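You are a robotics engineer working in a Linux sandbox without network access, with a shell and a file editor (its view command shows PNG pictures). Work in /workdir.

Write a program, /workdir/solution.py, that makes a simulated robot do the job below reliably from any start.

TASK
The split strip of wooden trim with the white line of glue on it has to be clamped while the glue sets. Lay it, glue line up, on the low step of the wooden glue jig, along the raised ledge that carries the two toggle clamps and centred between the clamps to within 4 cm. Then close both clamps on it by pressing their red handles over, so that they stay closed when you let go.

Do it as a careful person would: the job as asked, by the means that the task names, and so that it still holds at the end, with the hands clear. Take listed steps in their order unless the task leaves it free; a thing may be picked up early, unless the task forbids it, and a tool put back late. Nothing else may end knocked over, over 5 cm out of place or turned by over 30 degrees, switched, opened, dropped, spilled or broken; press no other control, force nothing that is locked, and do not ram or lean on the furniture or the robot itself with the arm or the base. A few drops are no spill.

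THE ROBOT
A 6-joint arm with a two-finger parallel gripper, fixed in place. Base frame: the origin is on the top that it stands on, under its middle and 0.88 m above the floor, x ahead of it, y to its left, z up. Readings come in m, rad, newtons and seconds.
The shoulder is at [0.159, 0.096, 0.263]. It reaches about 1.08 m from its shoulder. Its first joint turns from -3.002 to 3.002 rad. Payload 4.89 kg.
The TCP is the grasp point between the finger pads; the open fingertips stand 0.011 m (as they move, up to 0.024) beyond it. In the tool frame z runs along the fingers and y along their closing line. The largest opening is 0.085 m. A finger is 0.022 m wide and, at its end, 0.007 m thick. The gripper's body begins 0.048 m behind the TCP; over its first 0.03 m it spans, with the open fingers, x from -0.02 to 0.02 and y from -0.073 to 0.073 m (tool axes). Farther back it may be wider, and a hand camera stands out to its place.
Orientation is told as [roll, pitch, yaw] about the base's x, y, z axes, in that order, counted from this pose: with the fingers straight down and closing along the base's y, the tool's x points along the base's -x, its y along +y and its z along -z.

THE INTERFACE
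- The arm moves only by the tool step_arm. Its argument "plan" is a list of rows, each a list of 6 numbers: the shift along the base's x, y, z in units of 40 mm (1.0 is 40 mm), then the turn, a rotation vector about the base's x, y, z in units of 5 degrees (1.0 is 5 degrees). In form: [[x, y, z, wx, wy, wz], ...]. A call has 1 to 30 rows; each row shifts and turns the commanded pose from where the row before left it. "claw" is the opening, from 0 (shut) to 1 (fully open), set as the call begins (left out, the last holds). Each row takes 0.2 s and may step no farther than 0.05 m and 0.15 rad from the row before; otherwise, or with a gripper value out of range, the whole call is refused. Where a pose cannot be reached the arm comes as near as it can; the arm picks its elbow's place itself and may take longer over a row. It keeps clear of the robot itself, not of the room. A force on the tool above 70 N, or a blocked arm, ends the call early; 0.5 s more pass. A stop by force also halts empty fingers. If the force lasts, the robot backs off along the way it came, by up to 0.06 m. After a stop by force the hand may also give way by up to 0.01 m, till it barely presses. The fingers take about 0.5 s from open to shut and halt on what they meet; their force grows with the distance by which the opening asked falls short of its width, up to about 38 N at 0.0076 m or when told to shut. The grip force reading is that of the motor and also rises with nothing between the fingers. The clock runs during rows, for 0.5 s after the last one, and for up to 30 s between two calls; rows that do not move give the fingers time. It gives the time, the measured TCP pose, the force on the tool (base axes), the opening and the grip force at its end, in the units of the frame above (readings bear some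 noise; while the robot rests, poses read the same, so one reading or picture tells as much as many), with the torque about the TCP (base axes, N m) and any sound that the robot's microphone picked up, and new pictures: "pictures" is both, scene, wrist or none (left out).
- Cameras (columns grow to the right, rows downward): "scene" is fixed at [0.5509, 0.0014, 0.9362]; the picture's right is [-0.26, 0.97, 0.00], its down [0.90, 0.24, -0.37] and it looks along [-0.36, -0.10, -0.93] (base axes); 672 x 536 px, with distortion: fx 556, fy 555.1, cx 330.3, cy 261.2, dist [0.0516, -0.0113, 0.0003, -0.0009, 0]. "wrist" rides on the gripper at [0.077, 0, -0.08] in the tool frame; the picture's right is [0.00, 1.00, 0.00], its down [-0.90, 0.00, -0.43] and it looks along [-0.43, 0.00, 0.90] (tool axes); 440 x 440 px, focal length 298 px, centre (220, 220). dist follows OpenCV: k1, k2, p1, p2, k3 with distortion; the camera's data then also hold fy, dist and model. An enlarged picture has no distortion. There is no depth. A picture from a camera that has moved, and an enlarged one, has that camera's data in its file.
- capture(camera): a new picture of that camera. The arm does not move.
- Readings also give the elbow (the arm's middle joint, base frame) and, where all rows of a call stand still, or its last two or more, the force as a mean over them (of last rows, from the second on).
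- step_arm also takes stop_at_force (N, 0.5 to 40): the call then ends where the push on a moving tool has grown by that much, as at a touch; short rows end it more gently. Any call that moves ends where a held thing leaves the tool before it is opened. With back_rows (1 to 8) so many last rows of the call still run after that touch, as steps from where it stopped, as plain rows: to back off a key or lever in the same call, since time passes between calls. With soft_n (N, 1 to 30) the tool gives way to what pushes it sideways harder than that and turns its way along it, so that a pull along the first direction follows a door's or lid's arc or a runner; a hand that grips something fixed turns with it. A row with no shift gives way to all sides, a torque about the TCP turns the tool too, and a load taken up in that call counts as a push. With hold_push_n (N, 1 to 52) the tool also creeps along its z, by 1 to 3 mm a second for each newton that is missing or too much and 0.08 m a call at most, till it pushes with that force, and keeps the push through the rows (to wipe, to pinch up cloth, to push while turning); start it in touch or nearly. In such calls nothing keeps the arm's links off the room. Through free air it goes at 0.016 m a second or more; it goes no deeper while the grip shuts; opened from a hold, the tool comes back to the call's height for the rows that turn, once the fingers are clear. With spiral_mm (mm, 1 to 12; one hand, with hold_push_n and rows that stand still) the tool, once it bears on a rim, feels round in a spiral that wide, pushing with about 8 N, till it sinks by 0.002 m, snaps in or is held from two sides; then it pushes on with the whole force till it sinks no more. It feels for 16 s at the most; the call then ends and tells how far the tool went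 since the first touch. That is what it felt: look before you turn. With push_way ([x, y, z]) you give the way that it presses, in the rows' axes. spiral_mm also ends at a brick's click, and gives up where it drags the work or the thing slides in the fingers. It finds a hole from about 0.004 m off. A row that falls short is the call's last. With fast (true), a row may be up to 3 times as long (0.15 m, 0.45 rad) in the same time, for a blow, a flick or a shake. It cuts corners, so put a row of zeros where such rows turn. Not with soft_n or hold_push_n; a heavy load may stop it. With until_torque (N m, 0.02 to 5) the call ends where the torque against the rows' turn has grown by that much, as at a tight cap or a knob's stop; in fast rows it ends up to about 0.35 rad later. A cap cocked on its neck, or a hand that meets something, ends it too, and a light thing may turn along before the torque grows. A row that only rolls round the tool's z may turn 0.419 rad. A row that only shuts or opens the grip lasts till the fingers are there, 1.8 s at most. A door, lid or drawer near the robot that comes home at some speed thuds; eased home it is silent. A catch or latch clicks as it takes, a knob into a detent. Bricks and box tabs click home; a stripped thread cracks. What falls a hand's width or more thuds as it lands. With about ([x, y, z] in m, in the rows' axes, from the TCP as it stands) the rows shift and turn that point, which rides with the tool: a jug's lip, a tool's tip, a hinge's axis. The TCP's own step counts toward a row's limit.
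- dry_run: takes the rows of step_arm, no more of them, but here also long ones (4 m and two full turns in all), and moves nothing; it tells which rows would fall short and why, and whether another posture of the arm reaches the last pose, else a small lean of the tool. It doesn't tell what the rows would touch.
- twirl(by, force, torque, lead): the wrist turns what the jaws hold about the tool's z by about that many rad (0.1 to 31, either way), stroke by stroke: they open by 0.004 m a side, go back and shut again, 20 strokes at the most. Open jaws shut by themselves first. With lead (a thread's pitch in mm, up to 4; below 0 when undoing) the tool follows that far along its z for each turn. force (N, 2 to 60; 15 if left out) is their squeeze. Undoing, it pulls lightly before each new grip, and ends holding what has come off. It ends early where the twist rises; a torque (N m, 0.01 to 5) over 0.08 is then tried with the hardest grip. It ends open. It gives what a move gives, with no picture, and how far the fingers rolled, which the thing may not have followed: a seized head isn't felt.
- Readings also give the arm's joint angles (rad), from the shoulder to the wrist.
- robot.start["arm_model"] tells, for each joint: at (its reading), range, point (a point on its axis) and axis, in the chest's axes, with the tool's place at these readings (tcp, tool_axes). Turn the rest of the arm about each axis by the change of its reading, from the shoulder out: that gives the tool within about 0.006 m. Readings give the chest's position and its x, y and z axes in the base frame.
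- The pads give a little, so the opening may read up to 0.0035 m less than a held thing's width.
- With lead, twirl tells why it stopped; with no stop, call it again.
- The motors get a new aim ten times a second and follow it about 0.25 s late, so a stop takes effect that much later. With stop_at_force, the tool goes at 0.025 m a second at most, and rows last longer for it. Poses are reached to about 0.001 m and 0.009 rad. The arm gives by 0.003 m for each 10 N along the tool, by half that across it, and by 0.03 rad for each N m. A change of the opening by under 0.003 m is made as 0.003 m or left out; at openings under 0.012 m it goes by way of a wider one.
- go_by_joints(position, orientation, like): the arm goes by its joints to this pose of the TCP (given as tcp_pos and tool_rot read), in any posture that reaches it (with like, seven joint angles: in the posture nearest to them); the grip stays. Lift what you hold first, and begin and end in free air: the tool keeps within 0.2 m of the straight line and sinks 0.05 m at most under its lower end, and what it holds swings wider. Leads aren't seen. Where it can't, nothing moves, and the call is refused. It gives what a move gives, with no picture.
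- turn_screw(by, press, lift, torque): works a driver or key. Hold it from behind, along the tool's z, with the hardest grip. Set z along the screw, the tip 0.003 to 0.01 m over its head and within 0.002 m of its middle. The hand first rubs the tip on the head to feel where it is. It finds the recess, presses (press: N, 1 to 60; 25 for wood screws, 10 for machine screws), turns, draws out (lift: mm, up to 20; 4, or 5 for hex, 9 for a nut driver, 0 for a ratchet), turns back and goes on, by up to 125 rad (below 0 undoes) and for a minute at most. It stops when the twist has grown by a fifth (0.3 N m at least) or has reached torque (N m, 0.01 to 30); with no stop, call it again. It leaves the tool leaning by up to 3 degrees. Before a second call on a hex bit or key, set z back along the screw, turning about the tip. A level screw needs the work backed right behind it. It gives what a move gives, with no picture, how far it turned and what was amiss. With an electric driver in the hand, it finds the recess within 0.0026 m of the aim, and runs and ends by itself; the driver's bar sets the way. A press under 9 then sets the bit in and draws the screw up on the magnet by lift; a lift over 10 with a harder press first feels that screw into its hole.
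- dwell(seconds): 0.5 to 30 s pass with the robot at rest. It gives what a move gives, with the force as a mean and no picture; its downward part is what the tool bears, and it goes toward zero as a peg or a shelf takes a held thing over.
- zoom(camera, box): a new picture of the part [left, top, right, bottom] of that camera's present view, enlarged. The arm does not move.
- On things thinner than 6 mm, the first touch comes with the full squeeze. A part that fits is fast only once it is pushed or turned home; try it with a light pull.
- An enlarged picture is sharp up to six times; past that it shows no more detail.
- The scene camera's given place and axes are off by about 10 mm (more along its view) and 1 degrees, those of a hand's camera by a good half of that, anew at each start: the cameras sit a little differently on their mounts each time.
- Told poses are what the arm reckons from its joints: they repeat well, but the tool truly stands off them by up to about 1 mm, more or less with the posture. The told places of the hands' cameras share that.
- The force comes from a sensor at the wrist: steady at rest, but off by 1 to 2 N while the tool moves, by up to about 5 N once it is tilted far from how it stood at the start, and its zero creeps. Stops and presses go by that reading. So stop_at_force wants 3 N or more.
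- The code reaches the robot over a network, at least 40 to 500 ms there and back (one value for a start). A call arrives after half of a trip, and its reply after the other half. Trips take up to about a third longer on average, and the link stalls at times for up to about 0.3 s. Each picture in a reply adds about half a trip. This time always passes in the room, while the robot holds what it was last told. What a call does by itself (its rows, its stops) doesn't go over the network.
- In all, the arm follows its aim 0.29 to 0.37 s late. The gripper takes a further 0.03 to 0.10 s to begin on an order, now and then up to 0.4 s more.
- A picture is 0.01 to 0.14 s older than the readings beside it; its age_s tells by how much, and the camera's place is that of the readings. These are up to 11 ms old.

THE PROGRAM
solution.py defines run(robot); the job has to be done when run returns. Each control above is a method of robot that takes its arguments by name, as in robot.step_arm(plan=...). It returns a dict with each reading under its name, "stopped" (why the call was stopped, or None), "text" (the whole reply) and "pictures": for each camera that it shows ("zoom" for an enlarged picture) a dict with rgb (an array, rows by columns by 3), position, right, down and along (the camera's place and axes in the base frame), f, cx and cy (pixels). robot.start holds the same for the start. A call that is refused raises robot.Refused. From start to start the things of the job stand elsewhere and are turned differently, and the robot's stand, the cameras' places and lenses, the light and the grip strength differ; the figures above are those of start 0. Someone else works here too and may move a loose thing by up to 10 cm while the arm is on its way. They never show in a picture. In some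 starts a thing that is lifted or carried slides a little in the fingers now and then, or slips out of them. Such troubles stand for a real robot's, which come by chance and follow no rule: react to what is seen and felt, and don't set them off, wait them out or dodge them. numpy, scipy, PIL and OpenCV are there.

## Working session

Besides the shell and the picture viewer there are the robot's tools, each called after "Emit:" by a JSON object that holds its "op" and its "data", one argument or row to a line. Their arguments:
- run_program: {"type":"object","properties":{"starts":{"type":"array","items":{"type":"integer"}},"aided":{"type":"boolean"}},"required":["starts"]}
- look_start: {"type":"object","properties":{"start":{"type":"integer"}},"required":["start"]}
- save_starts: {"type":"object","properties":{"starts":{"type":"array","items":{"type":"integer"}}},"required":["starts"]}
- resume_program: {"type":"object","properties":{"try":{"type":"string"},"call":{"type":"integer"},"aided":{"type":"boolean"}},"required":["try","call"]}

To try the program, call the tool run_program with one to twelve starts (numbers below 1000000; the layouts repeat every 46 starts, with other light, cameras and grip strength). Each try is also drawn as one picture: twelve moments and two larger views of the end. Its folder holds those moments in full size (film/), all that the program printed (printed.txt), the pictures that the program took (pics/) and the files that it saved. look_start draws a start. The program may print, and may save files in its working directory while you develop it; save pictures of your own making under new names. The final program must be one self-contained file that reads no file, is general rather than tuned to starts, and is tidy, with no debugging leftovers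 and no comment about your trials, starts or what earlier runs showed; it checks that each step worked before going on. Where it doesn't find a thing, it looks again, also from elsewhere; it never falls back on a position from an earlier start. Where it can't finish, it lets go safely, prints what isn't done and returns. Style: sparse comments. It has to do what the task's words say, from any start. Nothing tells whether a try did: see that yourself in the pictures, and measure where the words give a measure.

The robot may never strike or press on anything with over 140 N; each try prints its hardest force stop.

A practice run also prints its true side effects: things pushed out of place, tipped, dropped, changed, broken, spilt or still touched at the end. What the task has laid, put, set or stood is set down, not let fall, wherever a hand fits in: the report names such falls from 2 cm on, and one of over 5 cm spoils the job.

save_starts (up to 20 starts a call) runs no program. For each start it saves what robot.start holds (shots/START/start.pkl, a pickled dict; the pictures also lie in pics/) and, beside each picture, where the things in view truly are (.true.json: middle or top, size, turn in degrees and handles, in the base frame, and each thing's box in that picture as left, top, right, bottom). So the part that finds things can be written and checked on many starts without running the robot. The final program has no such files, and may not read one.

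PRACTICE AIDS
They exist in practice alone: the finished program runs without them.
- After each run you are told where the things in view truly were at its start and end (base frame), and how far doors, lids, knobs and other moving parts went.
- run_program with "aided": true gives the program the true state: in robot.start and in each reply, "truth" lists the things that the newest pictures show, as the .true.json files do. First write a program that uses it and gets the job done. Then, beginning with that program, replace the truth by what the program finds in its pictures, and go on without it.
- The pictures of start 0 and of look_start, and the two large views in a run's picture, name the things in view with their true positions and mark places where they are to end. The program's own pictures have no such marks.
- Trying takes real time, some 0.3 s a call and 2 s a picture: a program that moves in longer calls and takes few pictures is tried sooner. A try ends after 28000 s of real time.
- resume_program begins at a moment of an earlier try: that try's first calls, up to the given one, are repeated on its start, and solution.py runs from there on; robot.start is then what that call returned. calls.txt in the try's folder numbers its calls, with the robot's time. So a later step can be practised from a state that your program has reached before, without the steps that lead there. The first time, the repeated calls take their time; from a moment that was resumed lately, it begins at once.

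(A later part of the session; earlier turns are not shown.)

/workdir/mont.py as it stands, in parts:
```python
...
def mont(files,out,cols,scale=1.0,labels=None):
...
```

View /tmp/a.png

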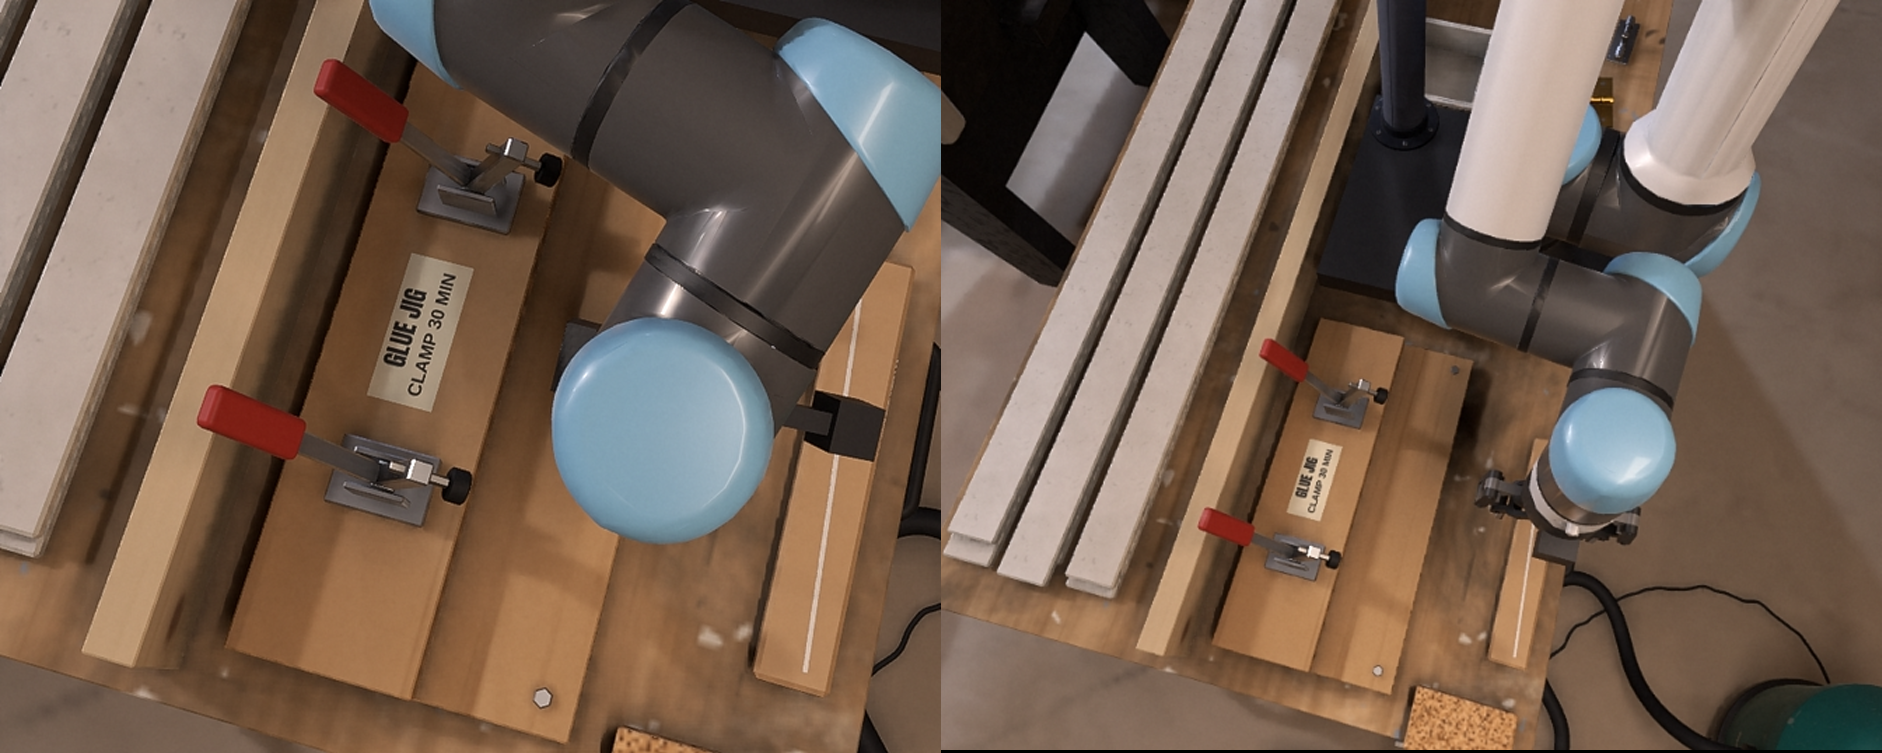

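View /workdir/runs/004_start0/film.png

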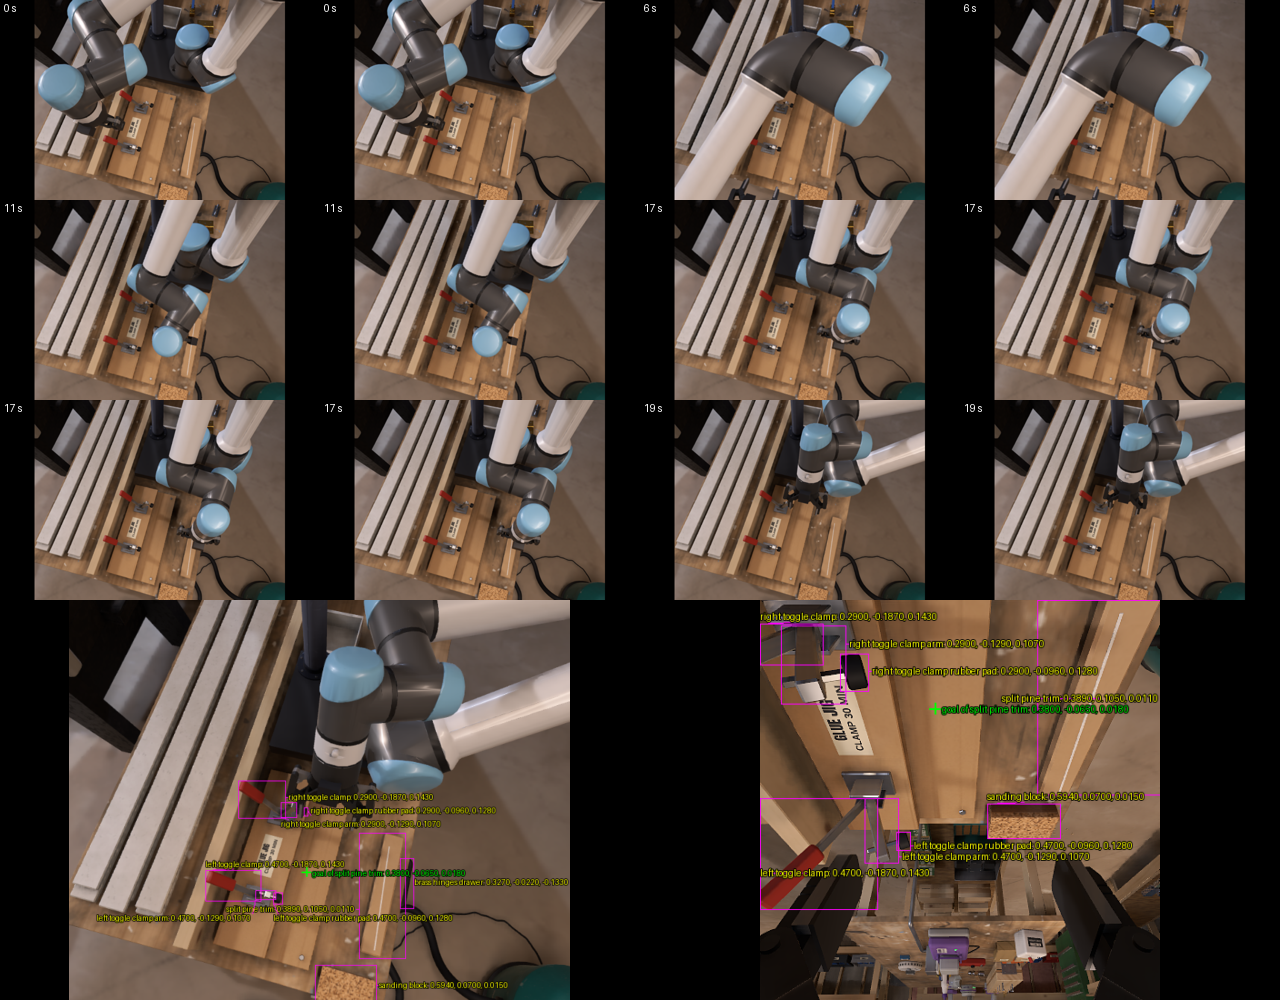

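```bash
cd /workdir; cat > geo.py <<'E'
import numpy as np, cv2, json, pickle
def loadpic(path):
    d=json.load(open(path.replace('.png','.json')))
    d={k:(np.array(v,float) if isinstance(v,list) else v) for k,v in d.items()}
    d['rgb']=cv2.imread(path)[:,:,::-1].copy()
    return d
def project(c,P):
    P=np.asarray(P,float)-c['position']
    z=P@c['along'];x=P@c['right']/z;y=P@c['down']/z
    if 'dist' in c:
        k1,k2,p1,p2,k3=c['dist'];r2=x*x+y*y;g=1+k1*r2+k2*r2*r2+k3*r2**3
        x,y=x*g+2*p1*x*y+p2*(r2+2*x*x),y*g+p1*(r2+2*y*y)+2*p2*x*y
    return np.stack([c['cx']+c['f']*x,c['cy']+c.get('fy',c['f'])*y],-1)
def ortho(c,z,x0,x1,y0,y1,res):
    X,Y=np.meshgrid(np.arange(x0,x1,res),np.arange(y1,y0,-res))
    uv=project(c,np.stack([X,Y,np.full_like(X,z)],-1)).astype(np.float32)
    return cv2.remap(c['rgb'],uv[...,0],uv[...,1],cv2.INTER_CUBIC)
def grid(im,x0,x1,y0,y1,res,step=0.02):
    im=im[:,:,::-1].copy()
    for x in np.arange(np.ceil(x0/step)*step,x1,step):
        u=int(round((x-x0)/res));cv2.line(im,(u,0),(u,8),(0,255,255),1);cv2.putText(im,f'{x*100:.0f}',(u-8,22),0,0.35,(0,255,255),1)
        for y in np.arange(np.ceil(y0/step)*step,y1,step):
            cv2.circle(im,(u,int(round((y1-y)/res))),1,(255,255,0),-1)
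    for y in np.arange(np.ceil(y0/step)*step,y1,step):
        v=int(round((y1-y)/res));cv2.putText(im,f'{y*100:.0f}',(2,v+4),0,0.35,(0,255,255),1)
    return im
E
python3 -c "
from geo import *;from mont import *
L=[]
a=(0.16,0.62,-0.24,0.16,0.0005)
for n,z in (('004',0.018),('009',0.018),('004',0.04),('009',0.04)):
    c=loadpic(f'runs/004_start0/pics/{n}_wrist.png')
    L.append(grid(ortho(c,z,*a),*a))
mont(L,'/tmp/a.png',2)"
```

```text
(no output)
```

View /tmp/a.png

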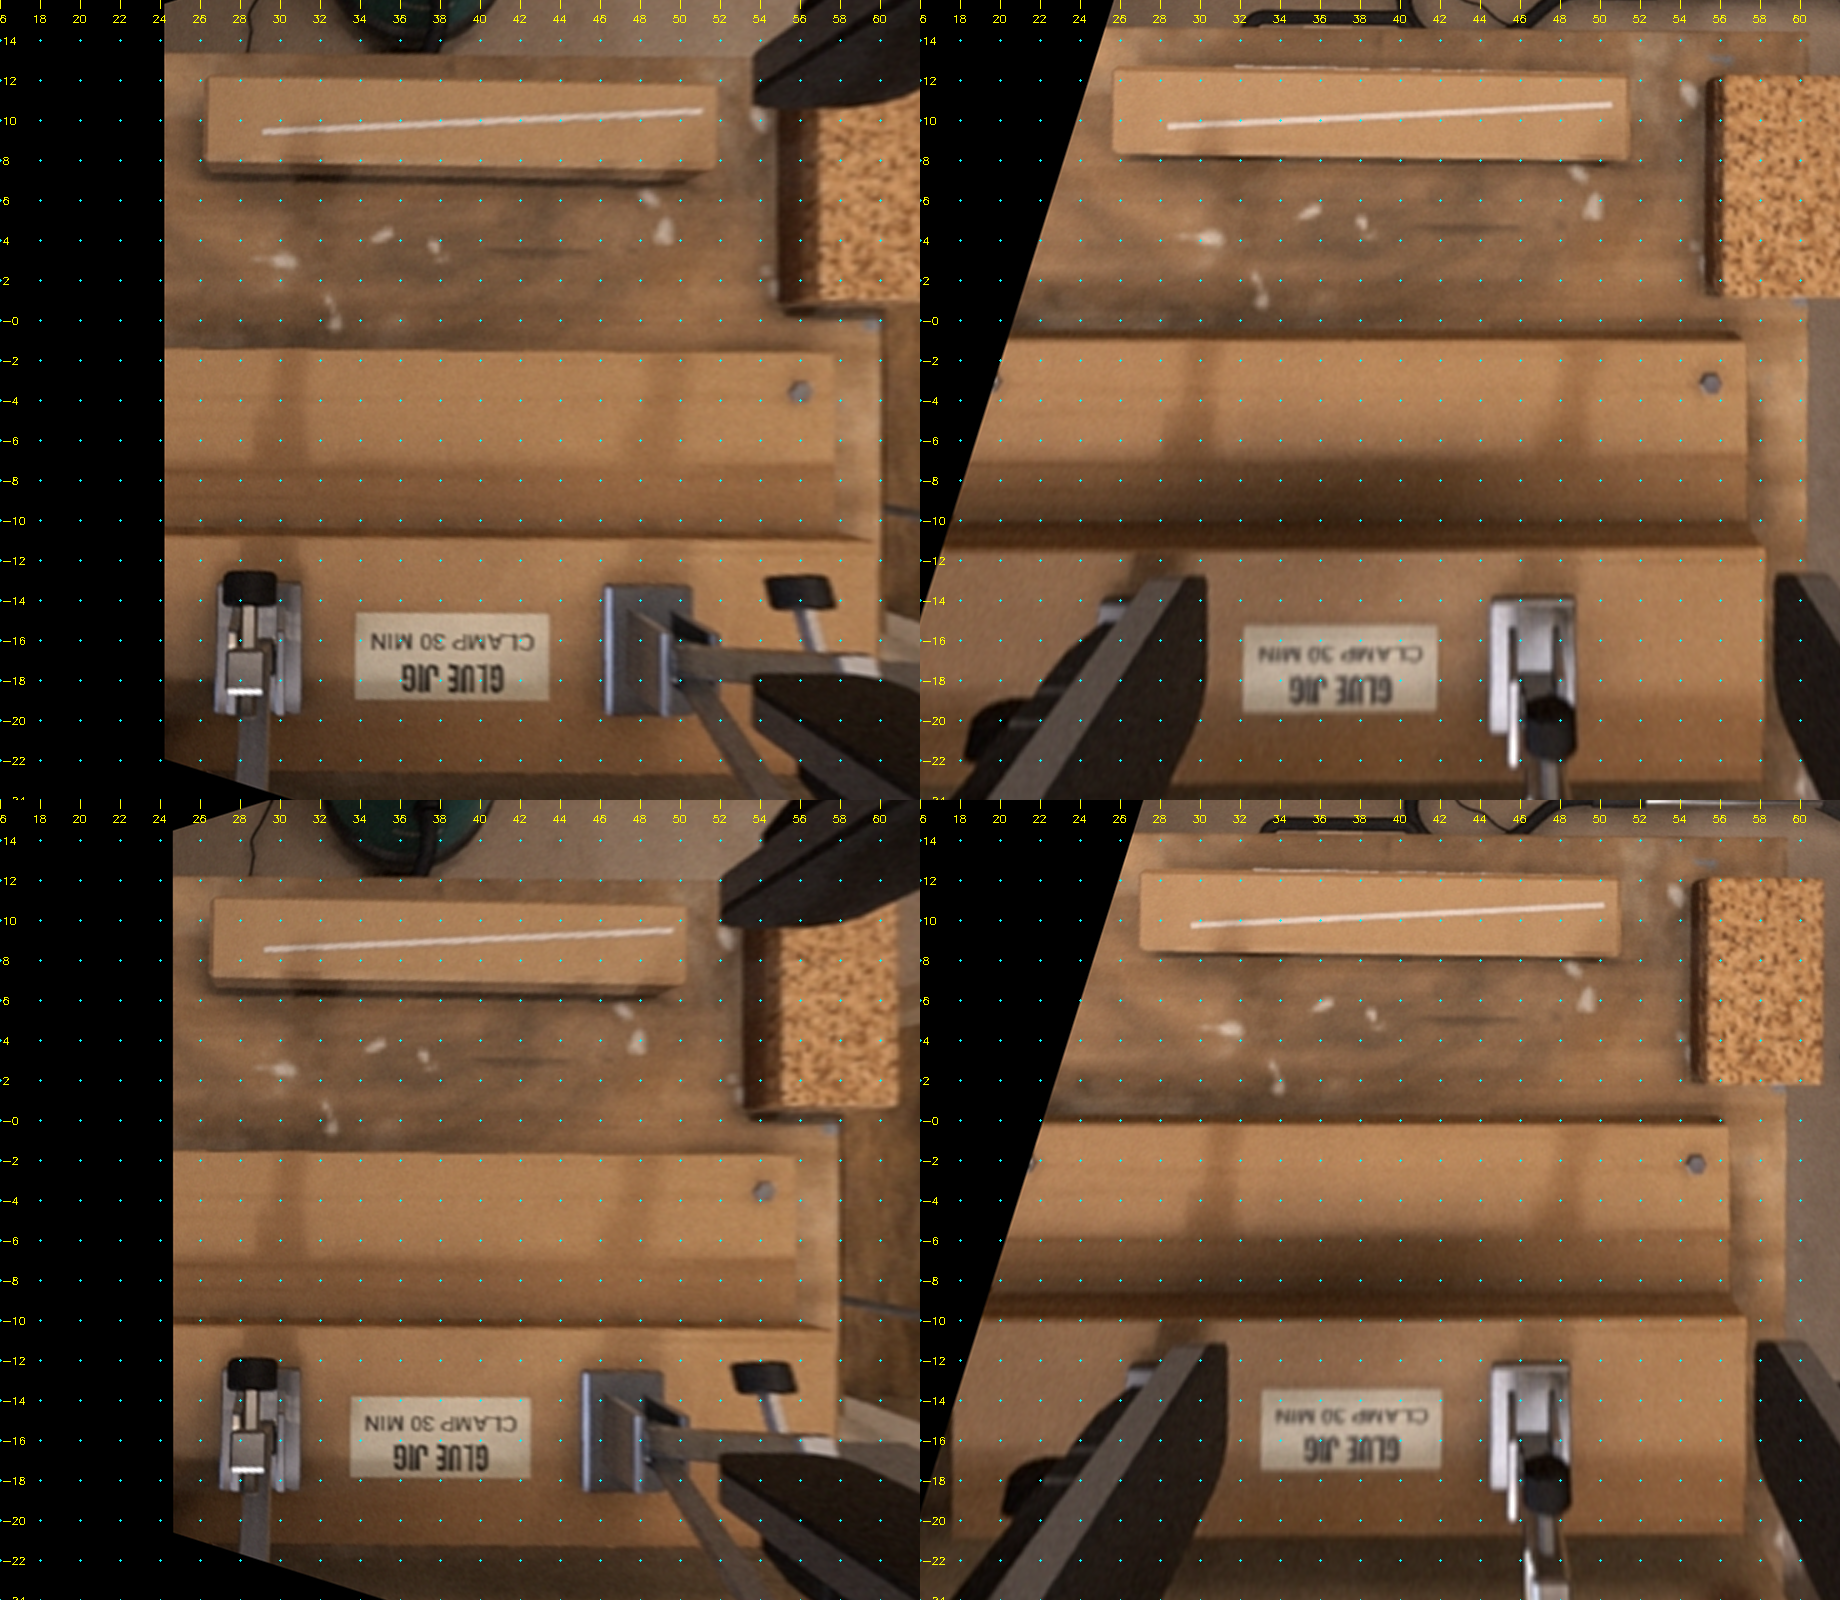

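```bash
cd /workdir; cat > solution.py <<'E'
import numpy as np, pickle
from scipy.spatial.transform import Rotation as Rot
R0=np.diag([-1.,1,-1])
def rot(r): return Rot.from_euler('xyz',r).as_matrix()@R0
class A:
    def __init__(s,robot): s.r=robot; s.last=robot.start
    def rows(s,p,R):
        p0=np.array(s.last['tcp_pos']);Ra=rot(s.last['tool_rot'])
        d=np.array(p)-p0; w=Rot.from_matrix(R@Ra.T).as_rotvec()
        n=int(max(1,np.ceil(np.linalg.norm(d)/0.035),np.ceil(np.linalg.norm(w)/0.12)))
        row=list(d/n/0.04)+list(np.degrees(w)/n/5)
        return [row]*n
    def go(s,p,R,pictures='none',**kw):
        s.last=s.r.step_arm(plan=s.rows(p,R),pictures=pictures,**kw)
        print(s.last['text'])
        return s.last
def run(robot):
    a=A(robot); out=[]
    a.go([0.42,0.0,0.35],rot([0,0,0]))
    r=robot.dry_run(plan=a.rows([0.237,0.095,0.02],rot([0,0,0])));print(r)
    r=robot.dry_run(plan=a.rows([0.33,0.095,0.02],rot([0,0,0])));print(r)
    R=rot([-1.57,0,0])
    a.go([0.40,-0.14,0.42],R,claw=0.0)
    out.append((a.last,robot.zoom(camera='scene',box=[130,150,470,420])))
    R=Rot.from_rotvec([0,1.57,0]).as_matrix()@R
    a.go([0.40,-0.14,0.42],R)
    out.append((a.last,robot.zoom(camera='scene',box=[130,150,470,420])))
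    a.go([0.40,-0.14,0.42],R,claw=0.52)
    out.append((a.last,robot.zoom(camera='scene',box=[130,150,470,420])))
    R=Rot.from_rotvec([0,-3.14/2,0]).as_matrix()@R
    a.go([0.40,-0.14,0.42],R)
    R=Rot.from_rotvec([0,-3.14/2,0]).as_matrix()@R
    a.go([0.40,-0.14,0.42],R,claw=0.8)
    out.append((a.last,robot.zoom(camera='scene',box=[130,150,470,420])))
    pickle.dump(out,open('out.pkl','wb'))
E
```

```text
(no output)
```

Emit:
{"op": "run_program", "data": {
  "starts": [0]
}}

```text
start 0: the program ran to its end; ended at 12 s after 12 calls; force stops 0; side effects: none; picture: runs/005_start0/film.png
truly, at the start (base frame, m): split pine trim middle [0.389, 0.105, 0.011], turned 180.0 degrees; glue jig bed top [0.38, -0.065, 0.018], turned -180.0 degrees; left toggle clamp middle [0.47, -0.187, 0.143], turned to -80.0 degrees (shut -80.0, open 0.0); right toggle clamp middle [0.29, -0.187, 0.143], turned to -80.0 degrees (shut -80.0, open 0.0); left toggle clamp rubber pad middle [0.47, -0.096, 0.128], slid to -0.0 (shut 0.0, open 0.007); left toggle clamp arm middle [0.47, -0.129, 0.107], turned to -69.4 degrees (shut -75.0, open 4.0); right toggle clamp rubber pad middle [0.29, -0.096, 0.128], slid to -0.0 (shut 0.0, open 0.007); right toggle clamp arm middle [0.29, -0.129, 0.107], turned to -69.4 degrees (shut -75.0, open 4.0); sanding block middle [0.594, 0.07, 0.015], turned 90.0 degrees
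truly, at the end (base frame, m): split pine trim middle [0.389, 0.105, 0.011], turned 180.0 degrees; glue jig bed top [0.38, -0.065, 0.018], turned -180.0 degrees; left toggle clamp middle [0.47, -0.187, 0.143], turned to -80.0 degrees (shut -80.0, open 0.0); right toggle clamp middle [0.29, -0.187, 0.143], turned to -80.0 degrees (shut -80.0, open 0.0); left toggle clamp rubber pad middle [0.47, -0.096, 0.128], slid to -0.0 (shut 0.0, open 0.007); left toggle clamp arm middle [0.47, -0.129, 0.107], turned to -69.4 degrees (shut -75.0, open 4.0)
truly, parts that move: left toggle clamp turns from -80 (shut) to 0 (open) degrees: -80 at the start, -80 to -80 on the way, -80 at the end; right toggle clamp turns from -80 (shut) to 0 (open) degrees: -80 at the start, -80 to -80 on the way, -80 at the end; left toggle clamp rubber pad slides from 0 (shut) to 7 (open) mm: -0 at the start, -0 to -0 on the way, -0 at the end; left toggle clamp arm turns from -75 (shut) to 4 (open) degrees: -69.4 at the start, -69.4 to -69.4 on the way, -69.4 at the end; right toggle clamp rubber pad slides from 0 (shut) to 7 (open) mm: -0 at the start, -0 to -0 on the way, -0 at the end; right toggle clamp arm turns from -75 (shut) to 4 (open) degrees: -69.4 at the start, -69.4 to -69.4 on the way, -69.4 at the end
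its end (1 is at the shoulder); short by 0.009 m and 0.105 rad)
joints allow a turn about the tool's z of: [1.571, -0.873]
chest position: [-0.0001, 0.0001, 0.2629]
chest axes: [[1.0, 0.0, 0.0], [0.0, 1.0, 0.0], [0.0, 0.0, 1.0]]
time_s: 7.0
tcp_pos: [0.4019, -0.1347, 0.4147]
tool_rot: [-1.41, 0.213, 0.035]
ft_force: [1.7, 3.2, -1.2]
moment: [-0.22, 0.15, -0.37]
finger_gap: 0.0
finger_force: 30.1
joint angles: [-0.087, -0.063, 0.0, 2.442, 2.889, 2.962, -0.731]
elbow: [0.0341, 0.0089, 0.687]
out of reach, approached as far as the arm can: row 3 (row 3: joint 5 at its end (1 is at the shoulder); short by 0.002 m and 0.122 rad)
joints allow a turn about the tool's z of: [1.745, -0.524]
chest position: [-0.0001, 0.0001, 0.2629]
chest axes: [[1.0, 0.0, 0.0], [0.0, 1.0, 0.0], [0.0, 0.0, 1.0]]
time_s: 8.2
tcp_pos: [0.4009, -0.1377, 0.4153]
tool_rot: [-1.405, 0.386, 0.063]
ft_force: [1.3, 3.2, -1.5]
moment: [-0.28, 0.15, -0.31]
finger_gap: 0.0445
finger_force: 0.1
joint angles: [-0.098, -0.049, 0.0, 2.447, 2.958, 2.96, -0.958]
elbow: [0.0401, 0.0091, 0.688]
out of reach, approached as far as the arm can: row 2 (row 2: joint 5 at its end (1 is at the shoulder); short by 0.002 m and 0.07 rad)
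joints allow a turn about the tool's z of: [1.571, 0.0]
chest position: [-0.0001, 0.0001, 0.2629]
chest axes: [[1.0, 0.0, 0.0], [0.0, 1.0, 0.0], [0.0, 0.0, 1.0]]
time_s: 9.2
tcp_pos: [0.4005, -0.1396, 0.4159]
tool_rot: [-1.417, 0.333, 0.061]
ft_force: [1.0, 3.1, -1.0]
moment: [-0.2, 0.14, -0.28]
finger_gap: 0.0445
finger_force: 0.0
joint angles: [-0.103, -0.019, 0.0, 2.452, 3.086, 2.958, -0.998]
elbow: [0.0518, 0.008, 0.688]
out of reach, approached as far as the arm can: row 1 (row 1: joint 5 at its end (1 is at the shoulder); short by 0.001 m and 0.052 rad)
joints allow a turn about the tool's z of: [1.571, 0.0]
chest position: [-0.0001, 0.0001, 0.2629]
chest axes: [[1.0, 0.0, 0.0], [0.0, 1.0, 0.0], [0.0, 0.0, 1.0]]
time_s: 11.6
tcp_pos: [0.4006, -0.1417, 0.4179]
tool_rot: [-1.471, -0.501, 0.002]
ft_force: [1.7, 2.9, -1.3]
moment: [-0.21, 0.14, -0.4]
finger_gap: 0.0684
finger_force: 0.1
joint angles: [-0.108, 0.141, 0.0, 2.442, 3.649, 2.962, -0.569]
elbow: [0.1198, 0.0001, 0.684]
out of reach, approached as far as the arm can: row 8 (row 8: joint 5 at its end (1 is at the shoulder); short by 0.002 m and 0.122 rad)
joints allow a turn about the tool's z of: [0.524, -0.349]
chest position: [-0.0001, 0.0001, 0.2629]
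chest axes: [[1.0, 0.0, 0.0], [0.0, 1.0, 0.0], [0.0, 0.0, 1.0]]
```

```bash
cd /workdir; grep -n "^{" runs/005_start0/printed.txt | cut -c1-900; python3 - <<'E'
s=open('solution.py').read()
i=s.index('def run')
s=s[:i]+'''def run(robot):
    from geo_stub import x
'''
s=s[:i]+'''def proj(c,P):
    P=np.array(P)-c['position'];z=P@c['along']
    return c['cx']+c['f']*P@c['right']/z,c['cy']+c['f']*P@c['down']/z
def run(robot):
    a=A(robot); out=[]
    p=[0.6,-0.12,0.36]
    u,v=proj(robot.start['pictures']['scene'],[0.52,-0.12,0.36])
    box=[int(max(0,u-120)),int(max(0,v-120)),int(min(672,u+120)),int(min(536,v+120))]
    a.go([0.6,-0.12,0.4],rot([0,0,0]))
    R=rot([0,-1.57,0])
    a.go(p,R,claw=0.0)
    out.append((a.last,robot.zoom(camera='scene',box=box)))
    a.go(p,R,claw=0.52)
    out.append((a.last,robot.zoom(camera='scene',box=box)))
    R=Rot.from_rotvec([1.57,0,0]).as_matrix()@R
    a.go(p,R,claw=0.0)
    out.append((a.last,robot.zoom(camera='scene',box=box)))
    R=Rot.from_rotvec([1.2,0,0]).as_matrix()@R
    a.go(p,R,claw=0.75)
    out.append((a.last,robot.zoom(camera='scene',box=box)))
    pickle.dump(out,open('out.pkl','wb'))
'''
open('solution.py','w').write(s)
E
```

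```text
13:{'stopped': None, 'text': "would fall short: row 9, 10, 11, 12 (row 9: the arm would meet the robot's body; short by 0.032 m and 0.0 rad; another posture of the arm reaches the last pose)", 'would fall short': "row 9, 10, 11, 12 (row 9: the arm would meet the robot's body; short by 0.032 m and 0.0 rad; another posture of the arm reaches the last pose)", 'pictures': {}}
14:{'stopped': None, 'text': 'every row is in reach', 'every row is in reach': '', 'pictures': {}}
```

Emit:
{"op": "run_program", "data": {
  "starts": [2],
  "aided": true
}}

```text
start 2: the program ran to its end; ended at 14 s after 9 calls; force stops 0; side effects: none; picture: runs/006_start2/film.png
truly, at the start (base frame, m): split pine trim middle [0.258, 0.035, 0.011], turned 34.0 degrees; glue jig bed top [0.43, -0.115, 0.018], turned -180.0 degrees; left toggle clamp middle [0.52, -0.237, 0.143], turned to -80.0 degrees (shut -80.0, open 0.0); right toggle clamp middle [0.34, -0.237, 0.143], turned to -80.0 degrees (shut -80.0, open 0.0); left toggle clamp rubber pad middle [0.52, -0.146, 0.128], slid to -0.0 (shut 0.0, open 0.007); left toggle clamp arm middle [0.52, -0.179, 0.107], turned to -69.4 degrees (shut -75.0, open 4.0); right toggle clamp rubber pad middle [0.34, -0.146, 0.128], slid to -0.0 (shut 0.0, open 0.007); right toggle clamp arm middle [0.34, -0.179, 0.107], turned to -69.4 degrees (shut -75.0, open 4.0); sanding block middle [0.643, 0.02, 0.015], turned 90.0 degrees
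truly, at the end (base frame, m): split pine trim middle [0.258, 0.035, 0.011], turned 34.0 degrees; glue jig bed top [0.43, -0.115, 0.018], turned -180.0 degrees; left toggle clamp middle [0.52, -0.237, 0.143], turned to -80.0 degrees (shut -80.0, open 0.0); right toggle clamp middle [0.34, -0.237, 0.143], turned to -80.0 degrees (shut -80.0, open 0.0); left toggle clamp rubber pad middle [0.52, -0.146, 0.128], slid to -0.0 (shut 0.0, open 0.007); left toggle clamp arm middle [0.52, -0.179, 0.107], turned to -69.4 degrees (shut -75.0, open 4.0); sanding block middle [0.643, 0.02, 0.015], turned 90.0 degrees
truly, parts that move: left toggle clamp turns from -80 (shut) to 0 (open) degrees: -80 at the start, -80 to -80 on the way, -80 at the end; right toggle clamp turns from -80 (shut) to 0 (open) degrees: -80 at the start, -80 to -80 on the way, -80 at the end; left toggle clamp rubber pad slides from 0 (shut) to 7 (open) mm: -0 at the start, -0 to -0 on the way, -0 at the end; left toggle clamp arm turns from -75 (shut) to 4 (open) degrees: -69.4 at the start, -69.4 to -69.4 on the way, -69.4 at the end; right toggle clamp rubber pad slides from 0 (shut) to 7 (open) mm: -0 at the start, -0 to -0 on the way, -0 at the end; right toggle clamp arm turns from -75 (shut) to 4 (open) degrees: -69.4 at the start, -69.4 to -69.4 on the way, -69.4 at the end
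time_s: 1.6
tcp_pos: [0.5997, -0.1202, 0.4001]
tool_rot: [-0.003, -0.002, 0.002]
ft_force: [0.0, -0.3, -0.4]
moment: [0.04, 0.0, -0.01]
finger_gap: 0.0852
finger_force: 0.0
joint angles: [-0.463, 0.11, 0.0, 1.573, 1.684, 1.573, -0.464]
elbow: [0.1051, -0.0141, 0.685]
joints allow a turn about the tool's z of: [3.491, -2.443]
chest position: [-0.0, 0.0001, 0.263]
chest axes: [[1.0, 0.0, 0.0], [0.0, 1.0, 0.0], [0.0, 0.0, 1.0]]
time_s: 5.2
tcp_pos: [0.5997, -0.1198, 0.3595]
tool_rot: [0.445, -1.565, -0.443]
ft_force: [-0.6, 3.6, 0.9]
moment: [-0.04, 0.06, -0.63]
finger_gap: 0.0
finger_force: 31.8
joint angles: [-0.815, 0.475, 0.0, 2.417, 4.456, 0.754, -0.003]
elbow: [0.1989, -0.1371, 0.6409]
joints allow a turn about the tool's z of: [2.967, -2.967]
chest position: [-0.0, 0.0001, 0.263]
chest axes: [[1.0, 0.0, 0.0], [0.0, 1.0, 0.0], [0.0, 0.0, 1.0]]
time_s: 7.0
tcp_pos: [0.6001, -0.12, 0.3605]
tool_rot: [-1.929, -1.568, 1.932]
ft_force: [-0.5, 3.7, 0.9]
moment: [-0.04, 0.09, -0.65]
finger_gap: 0.0444
finger_force: 0.0
joint angles: [-0.815, 0.48, 0.0, 2.414, 4.466, 0.752, -0.002]
elbow: [0.2, -0.138, 0.64]
joints allow a turn about the tool's z of: [2.967, -2.967]
chest position: [-0.0, 0.0001, 0.263]
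chest axes: [[1.0, 0.0, 0.0], [0.0, 1.0, 0.0], [0.0, 0.0, 1.0]]
time_s: 10.8
tcp_pos: [0.6003, -0.1201, 0.3601]
tool_rot: [1.569, 0.007, -1.569]
ft_force: [-0.5, 3.5, 0.8]
moment: [-0.04, 0.07, -0.64]
finger_gap: 0.0
finger_force: 31.8
joint angles: [-0.815, 0.478, 0.0, 2.414, 4.461, 0.756, 1.576]
elbow: [0.1989, -0.138, 0.6401]
joints allow a turn about the tool's z of: [1.396, -4.538]
chest position: [-0.0, 0.0001, 0.263]
chest axes: [[1.0, 0.0, 0.0], [0.0, 1.0, 0.0], [0.0, 0.0, 1.0]]
time_s: 13.8
tcp_pos: [0.6002, -0.12, 0.3601]
tool_rot: [1.574, 1.194, -1.564]
ft_force: [-0.3, 3.5, 0.8]
moment: [-0.02, 0.09, -0.63]
finger_gap: 0.0644
finger_force: 0.0
joint angles: [-0.815, 0.482, 0.0, 2.414, 4.466, 0.75, 2.765]
elbow: [0.1999, -0.1379, 0.6399]
joints allow a turn about the tool's z of: [0.175, -5.76]
chest position: [-0.0, 0.0001, 0.263]
chest axes: [[1.0, 0.0, 0.0], [0.0, 1.0, 0.0], [0.0, 0.0, 1.0]]
```

```bash
cd /workdir; python3 -c "
from geo import *;from mont import *
o=pickle.load(open('runs/006_start2/out.pkl','rb'))
L=[]
a=(0.36,0.66,-0.25,0.01,0.0004)
for l,z in o:
    c=z['pictures']['zoom']
    c['rgb']=(255*(c['rgb']/255.)**0.6).astype(np.uint8)
    L.append(grid(ortho(c,0.36,*a),*a))
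mont(L,'/tmp/a.png',2)"
```

```text
(no output)
```

View /tmp/a.png

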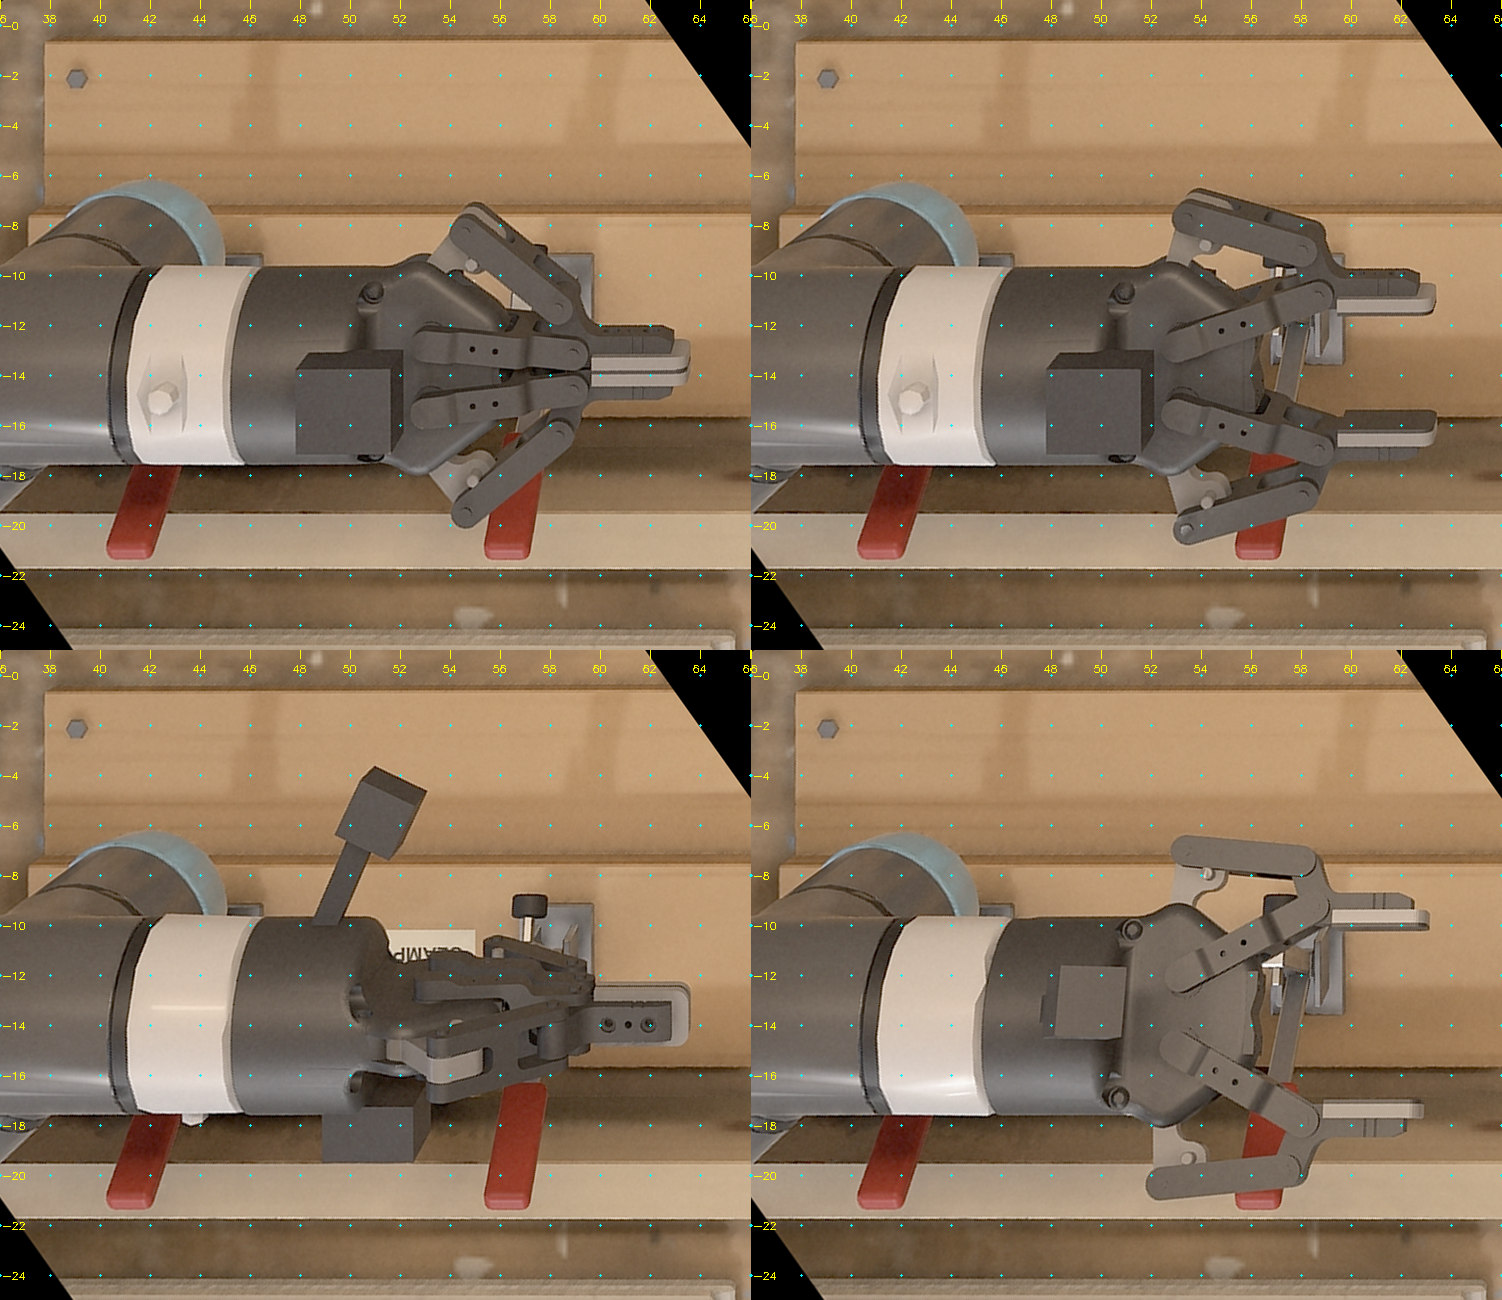

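```bash
cd /workdir; python3 -c "
from geo import *;from mont import *
L=[]
a=(-0.26,-0.04,0.02,0.23,0.0003)
for n,x in (('007_wrist',0.47),('019_wrist',0.47)):
    c=loadpic(f'runs/004_start0/pics/{n}.png')
    Y,Z=np.meshgrid(np.arange(a[0],a[1],a[4]),np.arange(a[3],a[2],-a[4]))
    uv=project(c,np.stack([np.full_like(Y,x),Y,Z],-1)).astype(np.float32)
    L.append(grid(cv2.remap(c['rgb'],uv[...,0],uv[...,1],cv2.INTER_CUBIC),*a))
mont(L,'/tmp/a.png',2)"
cat > solution.py <<'E'
import numpy as np, pickle
from scipy.spatial.transform import Rotation as Rot
R0=np.diag([-1.,1,-1])
def rot(r): return Rot.from_euler('xyz',r).as_matrix()@R0
class A:
    def __init__(s,robot): s.r=robot; s.last=robot.start
    def rows(s,p,R,st=0.035,p0=None,Ra=None):
        if p0 is None: p0=np.array(s.last['tcp_pos']);Ra=rot(s.last['tool_rot'])
        d=np.array(p)-p0; w=Rot.from_matrix(R@Ra.T).as_rotvec()
        n=int(max(1,np.ceil(np.linalg.norm(d)/st),np.ceil(np.linalg.norm(w)/(0.12*st/0.035))))
        row=list(d/n/0.04)+list(np.degrees(w)/n/5)
        return [row]*n
    def go(s,p,R,st=0.035,pictures='none',say=False,**kw):
        s.last=s.r.step_arm(plan=s.rows(p,R,st),pictures=pictures,**kw)
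        l=s.last
        if say: print(say,l['tcp_pos'],l['ft_force'],l['finger_gap'],l['stopped'])
        return s.last
def run(robot):
    a=A(robot); out=[]
    a.go([0.42,0.0,0.3],rot([0,0,0]))
    for bear in (0,30,60):
      for flip in (0,1):
        for pitch in (0,15,30):
          res=''
          for r in np.arange(0.16,0.31,0.02):
            b=np.radians(bear)
            p=np.array([0.06+r*np.cos(b),r*np.sin(b),0.025])
            R=Rot.from_euler('z',b).as_matrix()@Rot.from_euler('y',np.radians(pitch)).as_matrix()@rot([0,0,0])
            p1=np.array([0.06+0.4*np.cos(b),0.4*np.sin(b),0.025])
            Rm=Rot.from_euler('z',b+flip*1.6).as_matrix()@rot([0,0,0])
            if flip: R=R@Rot.from_euler('z',np.pi).as_matrix()
            rows=a.rows(p1,Rm,1.)+a.rows(p1,R,1.,p1,Rm)+a.rows(p,R,1.,p1,R)
            t=robot.dry_run(plan=rows)['text']
            res+='.' if 'every row' in t else ('B' if 'body' in t else 'J')
          print(bear,flip,pitch,res)
    R=rot([0,0,0])
    a.go([0.40,-0.115,0.3],R,claw=0)
    a.go([0.40,-0.115,0.075],R)
    a.go([0.40,-0.115,0.05],R,st=0.002,stop_at_force=4,say='ledge top')
    a.go([0.40,-0.115,0.075],R)
    a.go([0.40,-0.06,0.075],R)
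    a.go([0.40,-0.06,0.052],R)
    a.go([0.40,-0.06,0.03],R,st=0.002,stop_at_force=4,say='step top')
    for z in (0.046,0.054,0.057,0.060):
        a.go([0.40,-0.075,z],R,say='pre')
        a.go([0.40,-0.10,z],R,st=0.002,stop_at_force=4,say='ledge side')
    a.go([0.40,-0.06,0.075],R)
    a.go([0.40,0.03,0.075],R)
    a.go([0.40,0.03,0.035],R)
    a.go([0.40,0.03,0.01],R,st=0.002,stop_at_force=4,say='bench top')
    a.go([0.40,0.03,0.2],R)
E
```

```text
(no output)
```

View /tmp/a.png

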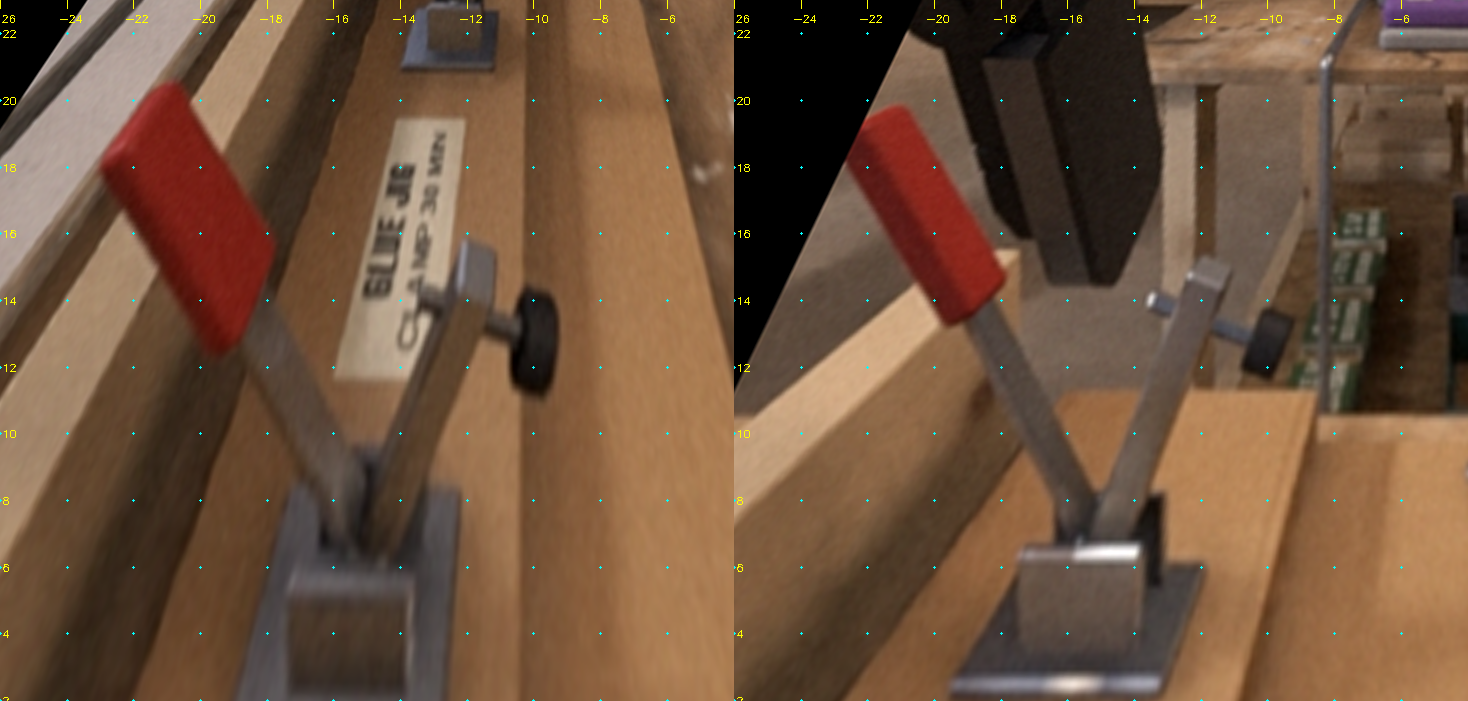

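Emit:
{"op": "run_program", "data": {
  "starts": [0],
  "aided": true
}}

```text
start 0: the program ran to its end; ended at 44 s after 165 calls; force stops 0; side effects: none; picture: runs/007_start0/film.png
truly, at the start (base frame, m): split pine trim middle [0.389, 0.105, 0.011], turned 180.0 degrees; glue jig bed top [0.38, -0.065, 0.018], turned -180.0 degrees; left toggle clamp middle [0.47, -0.187, 0.143], turned to -80.0 degrees (shut -80.0, open 0.0); right toggle clamp middle [0.29, -0.187, 0.143], turned to -80.0 degrees (shut -80.0, open 0.0); left toggle clamp rubber pad middle [0.47, -0.096, 0.128], slid to -0.0 (shut 0.0, open 0.007); left toggle clamp arm middle [0.47, -0.129, 0.107], turned to -69.4 degrees (shut -75.0, open 4.0); right toggle clamp rubber pad middle [0.29, -0.096, 0.128], slid to -0.0 (shut 0.0, open 0.007); right toggle clamp arm middle [0.29, -0.129, 0.107], turned to -69.4 degrees (shut -75.0, open 4.0); sanding block middle [0.594, 0.07, 0.015], turned 90.0 degrees
truly, at the end (base frame, m): split pine trim middle [0.389, 0.105, 0.011], turned 180.0 degrees; glue jig bed top [0.38, -0.065, 0.018], turned -180.0 degrees; left toggle clamp middle [0.47, -0.187, 0.143], turned to -80.0 degrees (shut -80.0, open 0.0); right toggle clamp middle [0.29, -0.187, 0.143], turned to -80.0 degrees (shut -80.0, open 0.0); left toggle clamp rubber pad middle [0.47, -0.096, 0.128], slid to -0.0 (shut 0.0, open 0.007); right toggle clamp rubber pad middle [0.29, -0.096, 0.128], slid to -0.0 (shut 0.0, open 0.007); left toggle clamp arm middle [0.47, -0.129, 0.107], turned to -69.4 degrees (shut -75.0, open 4.0); right toggle clamp arm middle [0.29, -0.129, 0.107], turned to -69.4 degrees (shut -75.0, open 4.0); sanding block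 middle [0.594, 0.07, 0.015], turned 90.0 degrees; brass hinges drawer middle [0.327, -0.022, -0.133], slid to 0.0 (shut 0.0, open 0.38)
truly, parts that move: left toggle clamp turns from -80 (shut) to 0 (open) degrees: -80 at the start, -80 to -80 on the way, -80 at the end; right toggle clamp turns from -80 (shut) to 0 (open) degrees: -80 at the start, -80 to -80 on the way, -80 at the end; left toggle clamp rubber pad slides from 0 (shut) to 7 (open) mm: -0 at the start, -0 to -0 on the way, -0 at the end; left toggle clamp arm turns from -75 (shut) to 4 (open) degrees: -69.4 at the start, -69.4 to -69.4 on the way, -69.4 at the end; right toggle clamp rubber pad slides from 0 (shut) to 7 (open) mm: -0 at the start, -0 to -0 on the way, -0 at the end; right toggle clamp arm turns from -75 (shut) to 4 (open) degrees: -69.4 at the start, -69.4 to -69.4 on the way, -69.4 at the end; brass hinges drawer slides from 0 (shut) to 380 (open) mm: 0 at the start, 0 to 0 on the way, 0 at the end
0 0 0 BBBBBBB.
0 0 15 BBB.....
0 0 30 ........
0 1 0 JJJJJJJJ
0 1 15 JJJJJJJJ
0 1 30 JJJJJJJJ
30 0 0 BBBBBBB.
30 0 15 BBB.....
30 0 30 ........
30 1 0 JJJJJJJJ
30 1 15 JJJJJJJJ
30 1 30 JJJJJJJJ
60 0 0 BBBBBBB.
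60 0 15 BBB.....
60 0 30 ........
60 1 0 JJJJJJJJ
60 1 15 JJJJJJJJ
60 1 30 JJJJJJJJ
ledge top [0.3995, -0.1147, 0.0639] [0.3, 0.4, 1.7] 0.0 stopped in row 8: the force on the tool changed by as much as was asked; the commanded pose now lies on the row's line, as far along as the tool got
step top [0.3999, -0.0598, 0.0417] [0.0, 0.0, 1.4] 0.0 stopped in row 8: the force on the tool changed by as much as was asked; the commanded pose now lies on the row's line, as far along as the tool got
pre [0.4003, -0.0751, 0.0458] [0.0, 0.8, 0.5] 0.0 None
ledge side [0.4003, -0.0872, 0.0463] [-0.4, 1.4, 0.1] 0.0 stopped in row 9: the force on the tool changed by as much as was asked; the commanded pose now lies on the row's line, as far along as the tool got
pre [0.4005, -0.0752, 0.0537] [-0.1, -0.6, -0.1] 0.0 None
ledge side [0.4001, -0.0876, 0.0538] [-0.1, 1.6, 0.8] 0.0 stopped in row 9: the force on the tool changed by as much as was asked; the commanded pose now lies on the row's line, as far along as the tool got
pre [0.3997, -0.0747, 0.0567] [-0.2, -0.4, 0.9] 0.0 None
ledge side [0.4005, -0.0888, 0.0569] [-0.2, 1.6, 0.3] 0.0 stopped in row 10: the force on the tool changed by as much as was asked; the commanded pose now lies on the row's line, as far along as the tool got
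pre [0.3998, -0.075, 0.0603] [0.3, -0.2, 0.1] 0.0 None
ledge side [0.3993, -0.0936, 0.0601] [0.2, 1.0, 0.2] 0.0 stopped in row 12: the force on the tool changed by as much as was asked; the commanded pose now lies on the row's line, as far along as the tool got
bench top [0.4003, 0.0298, 0.024] [0.2, 0.0, 1.8] 0.0 stopped in row 8: the force on the tool changed by as much as was asked; the commanded pose now lies on the row's line, as far along as the tool got
```

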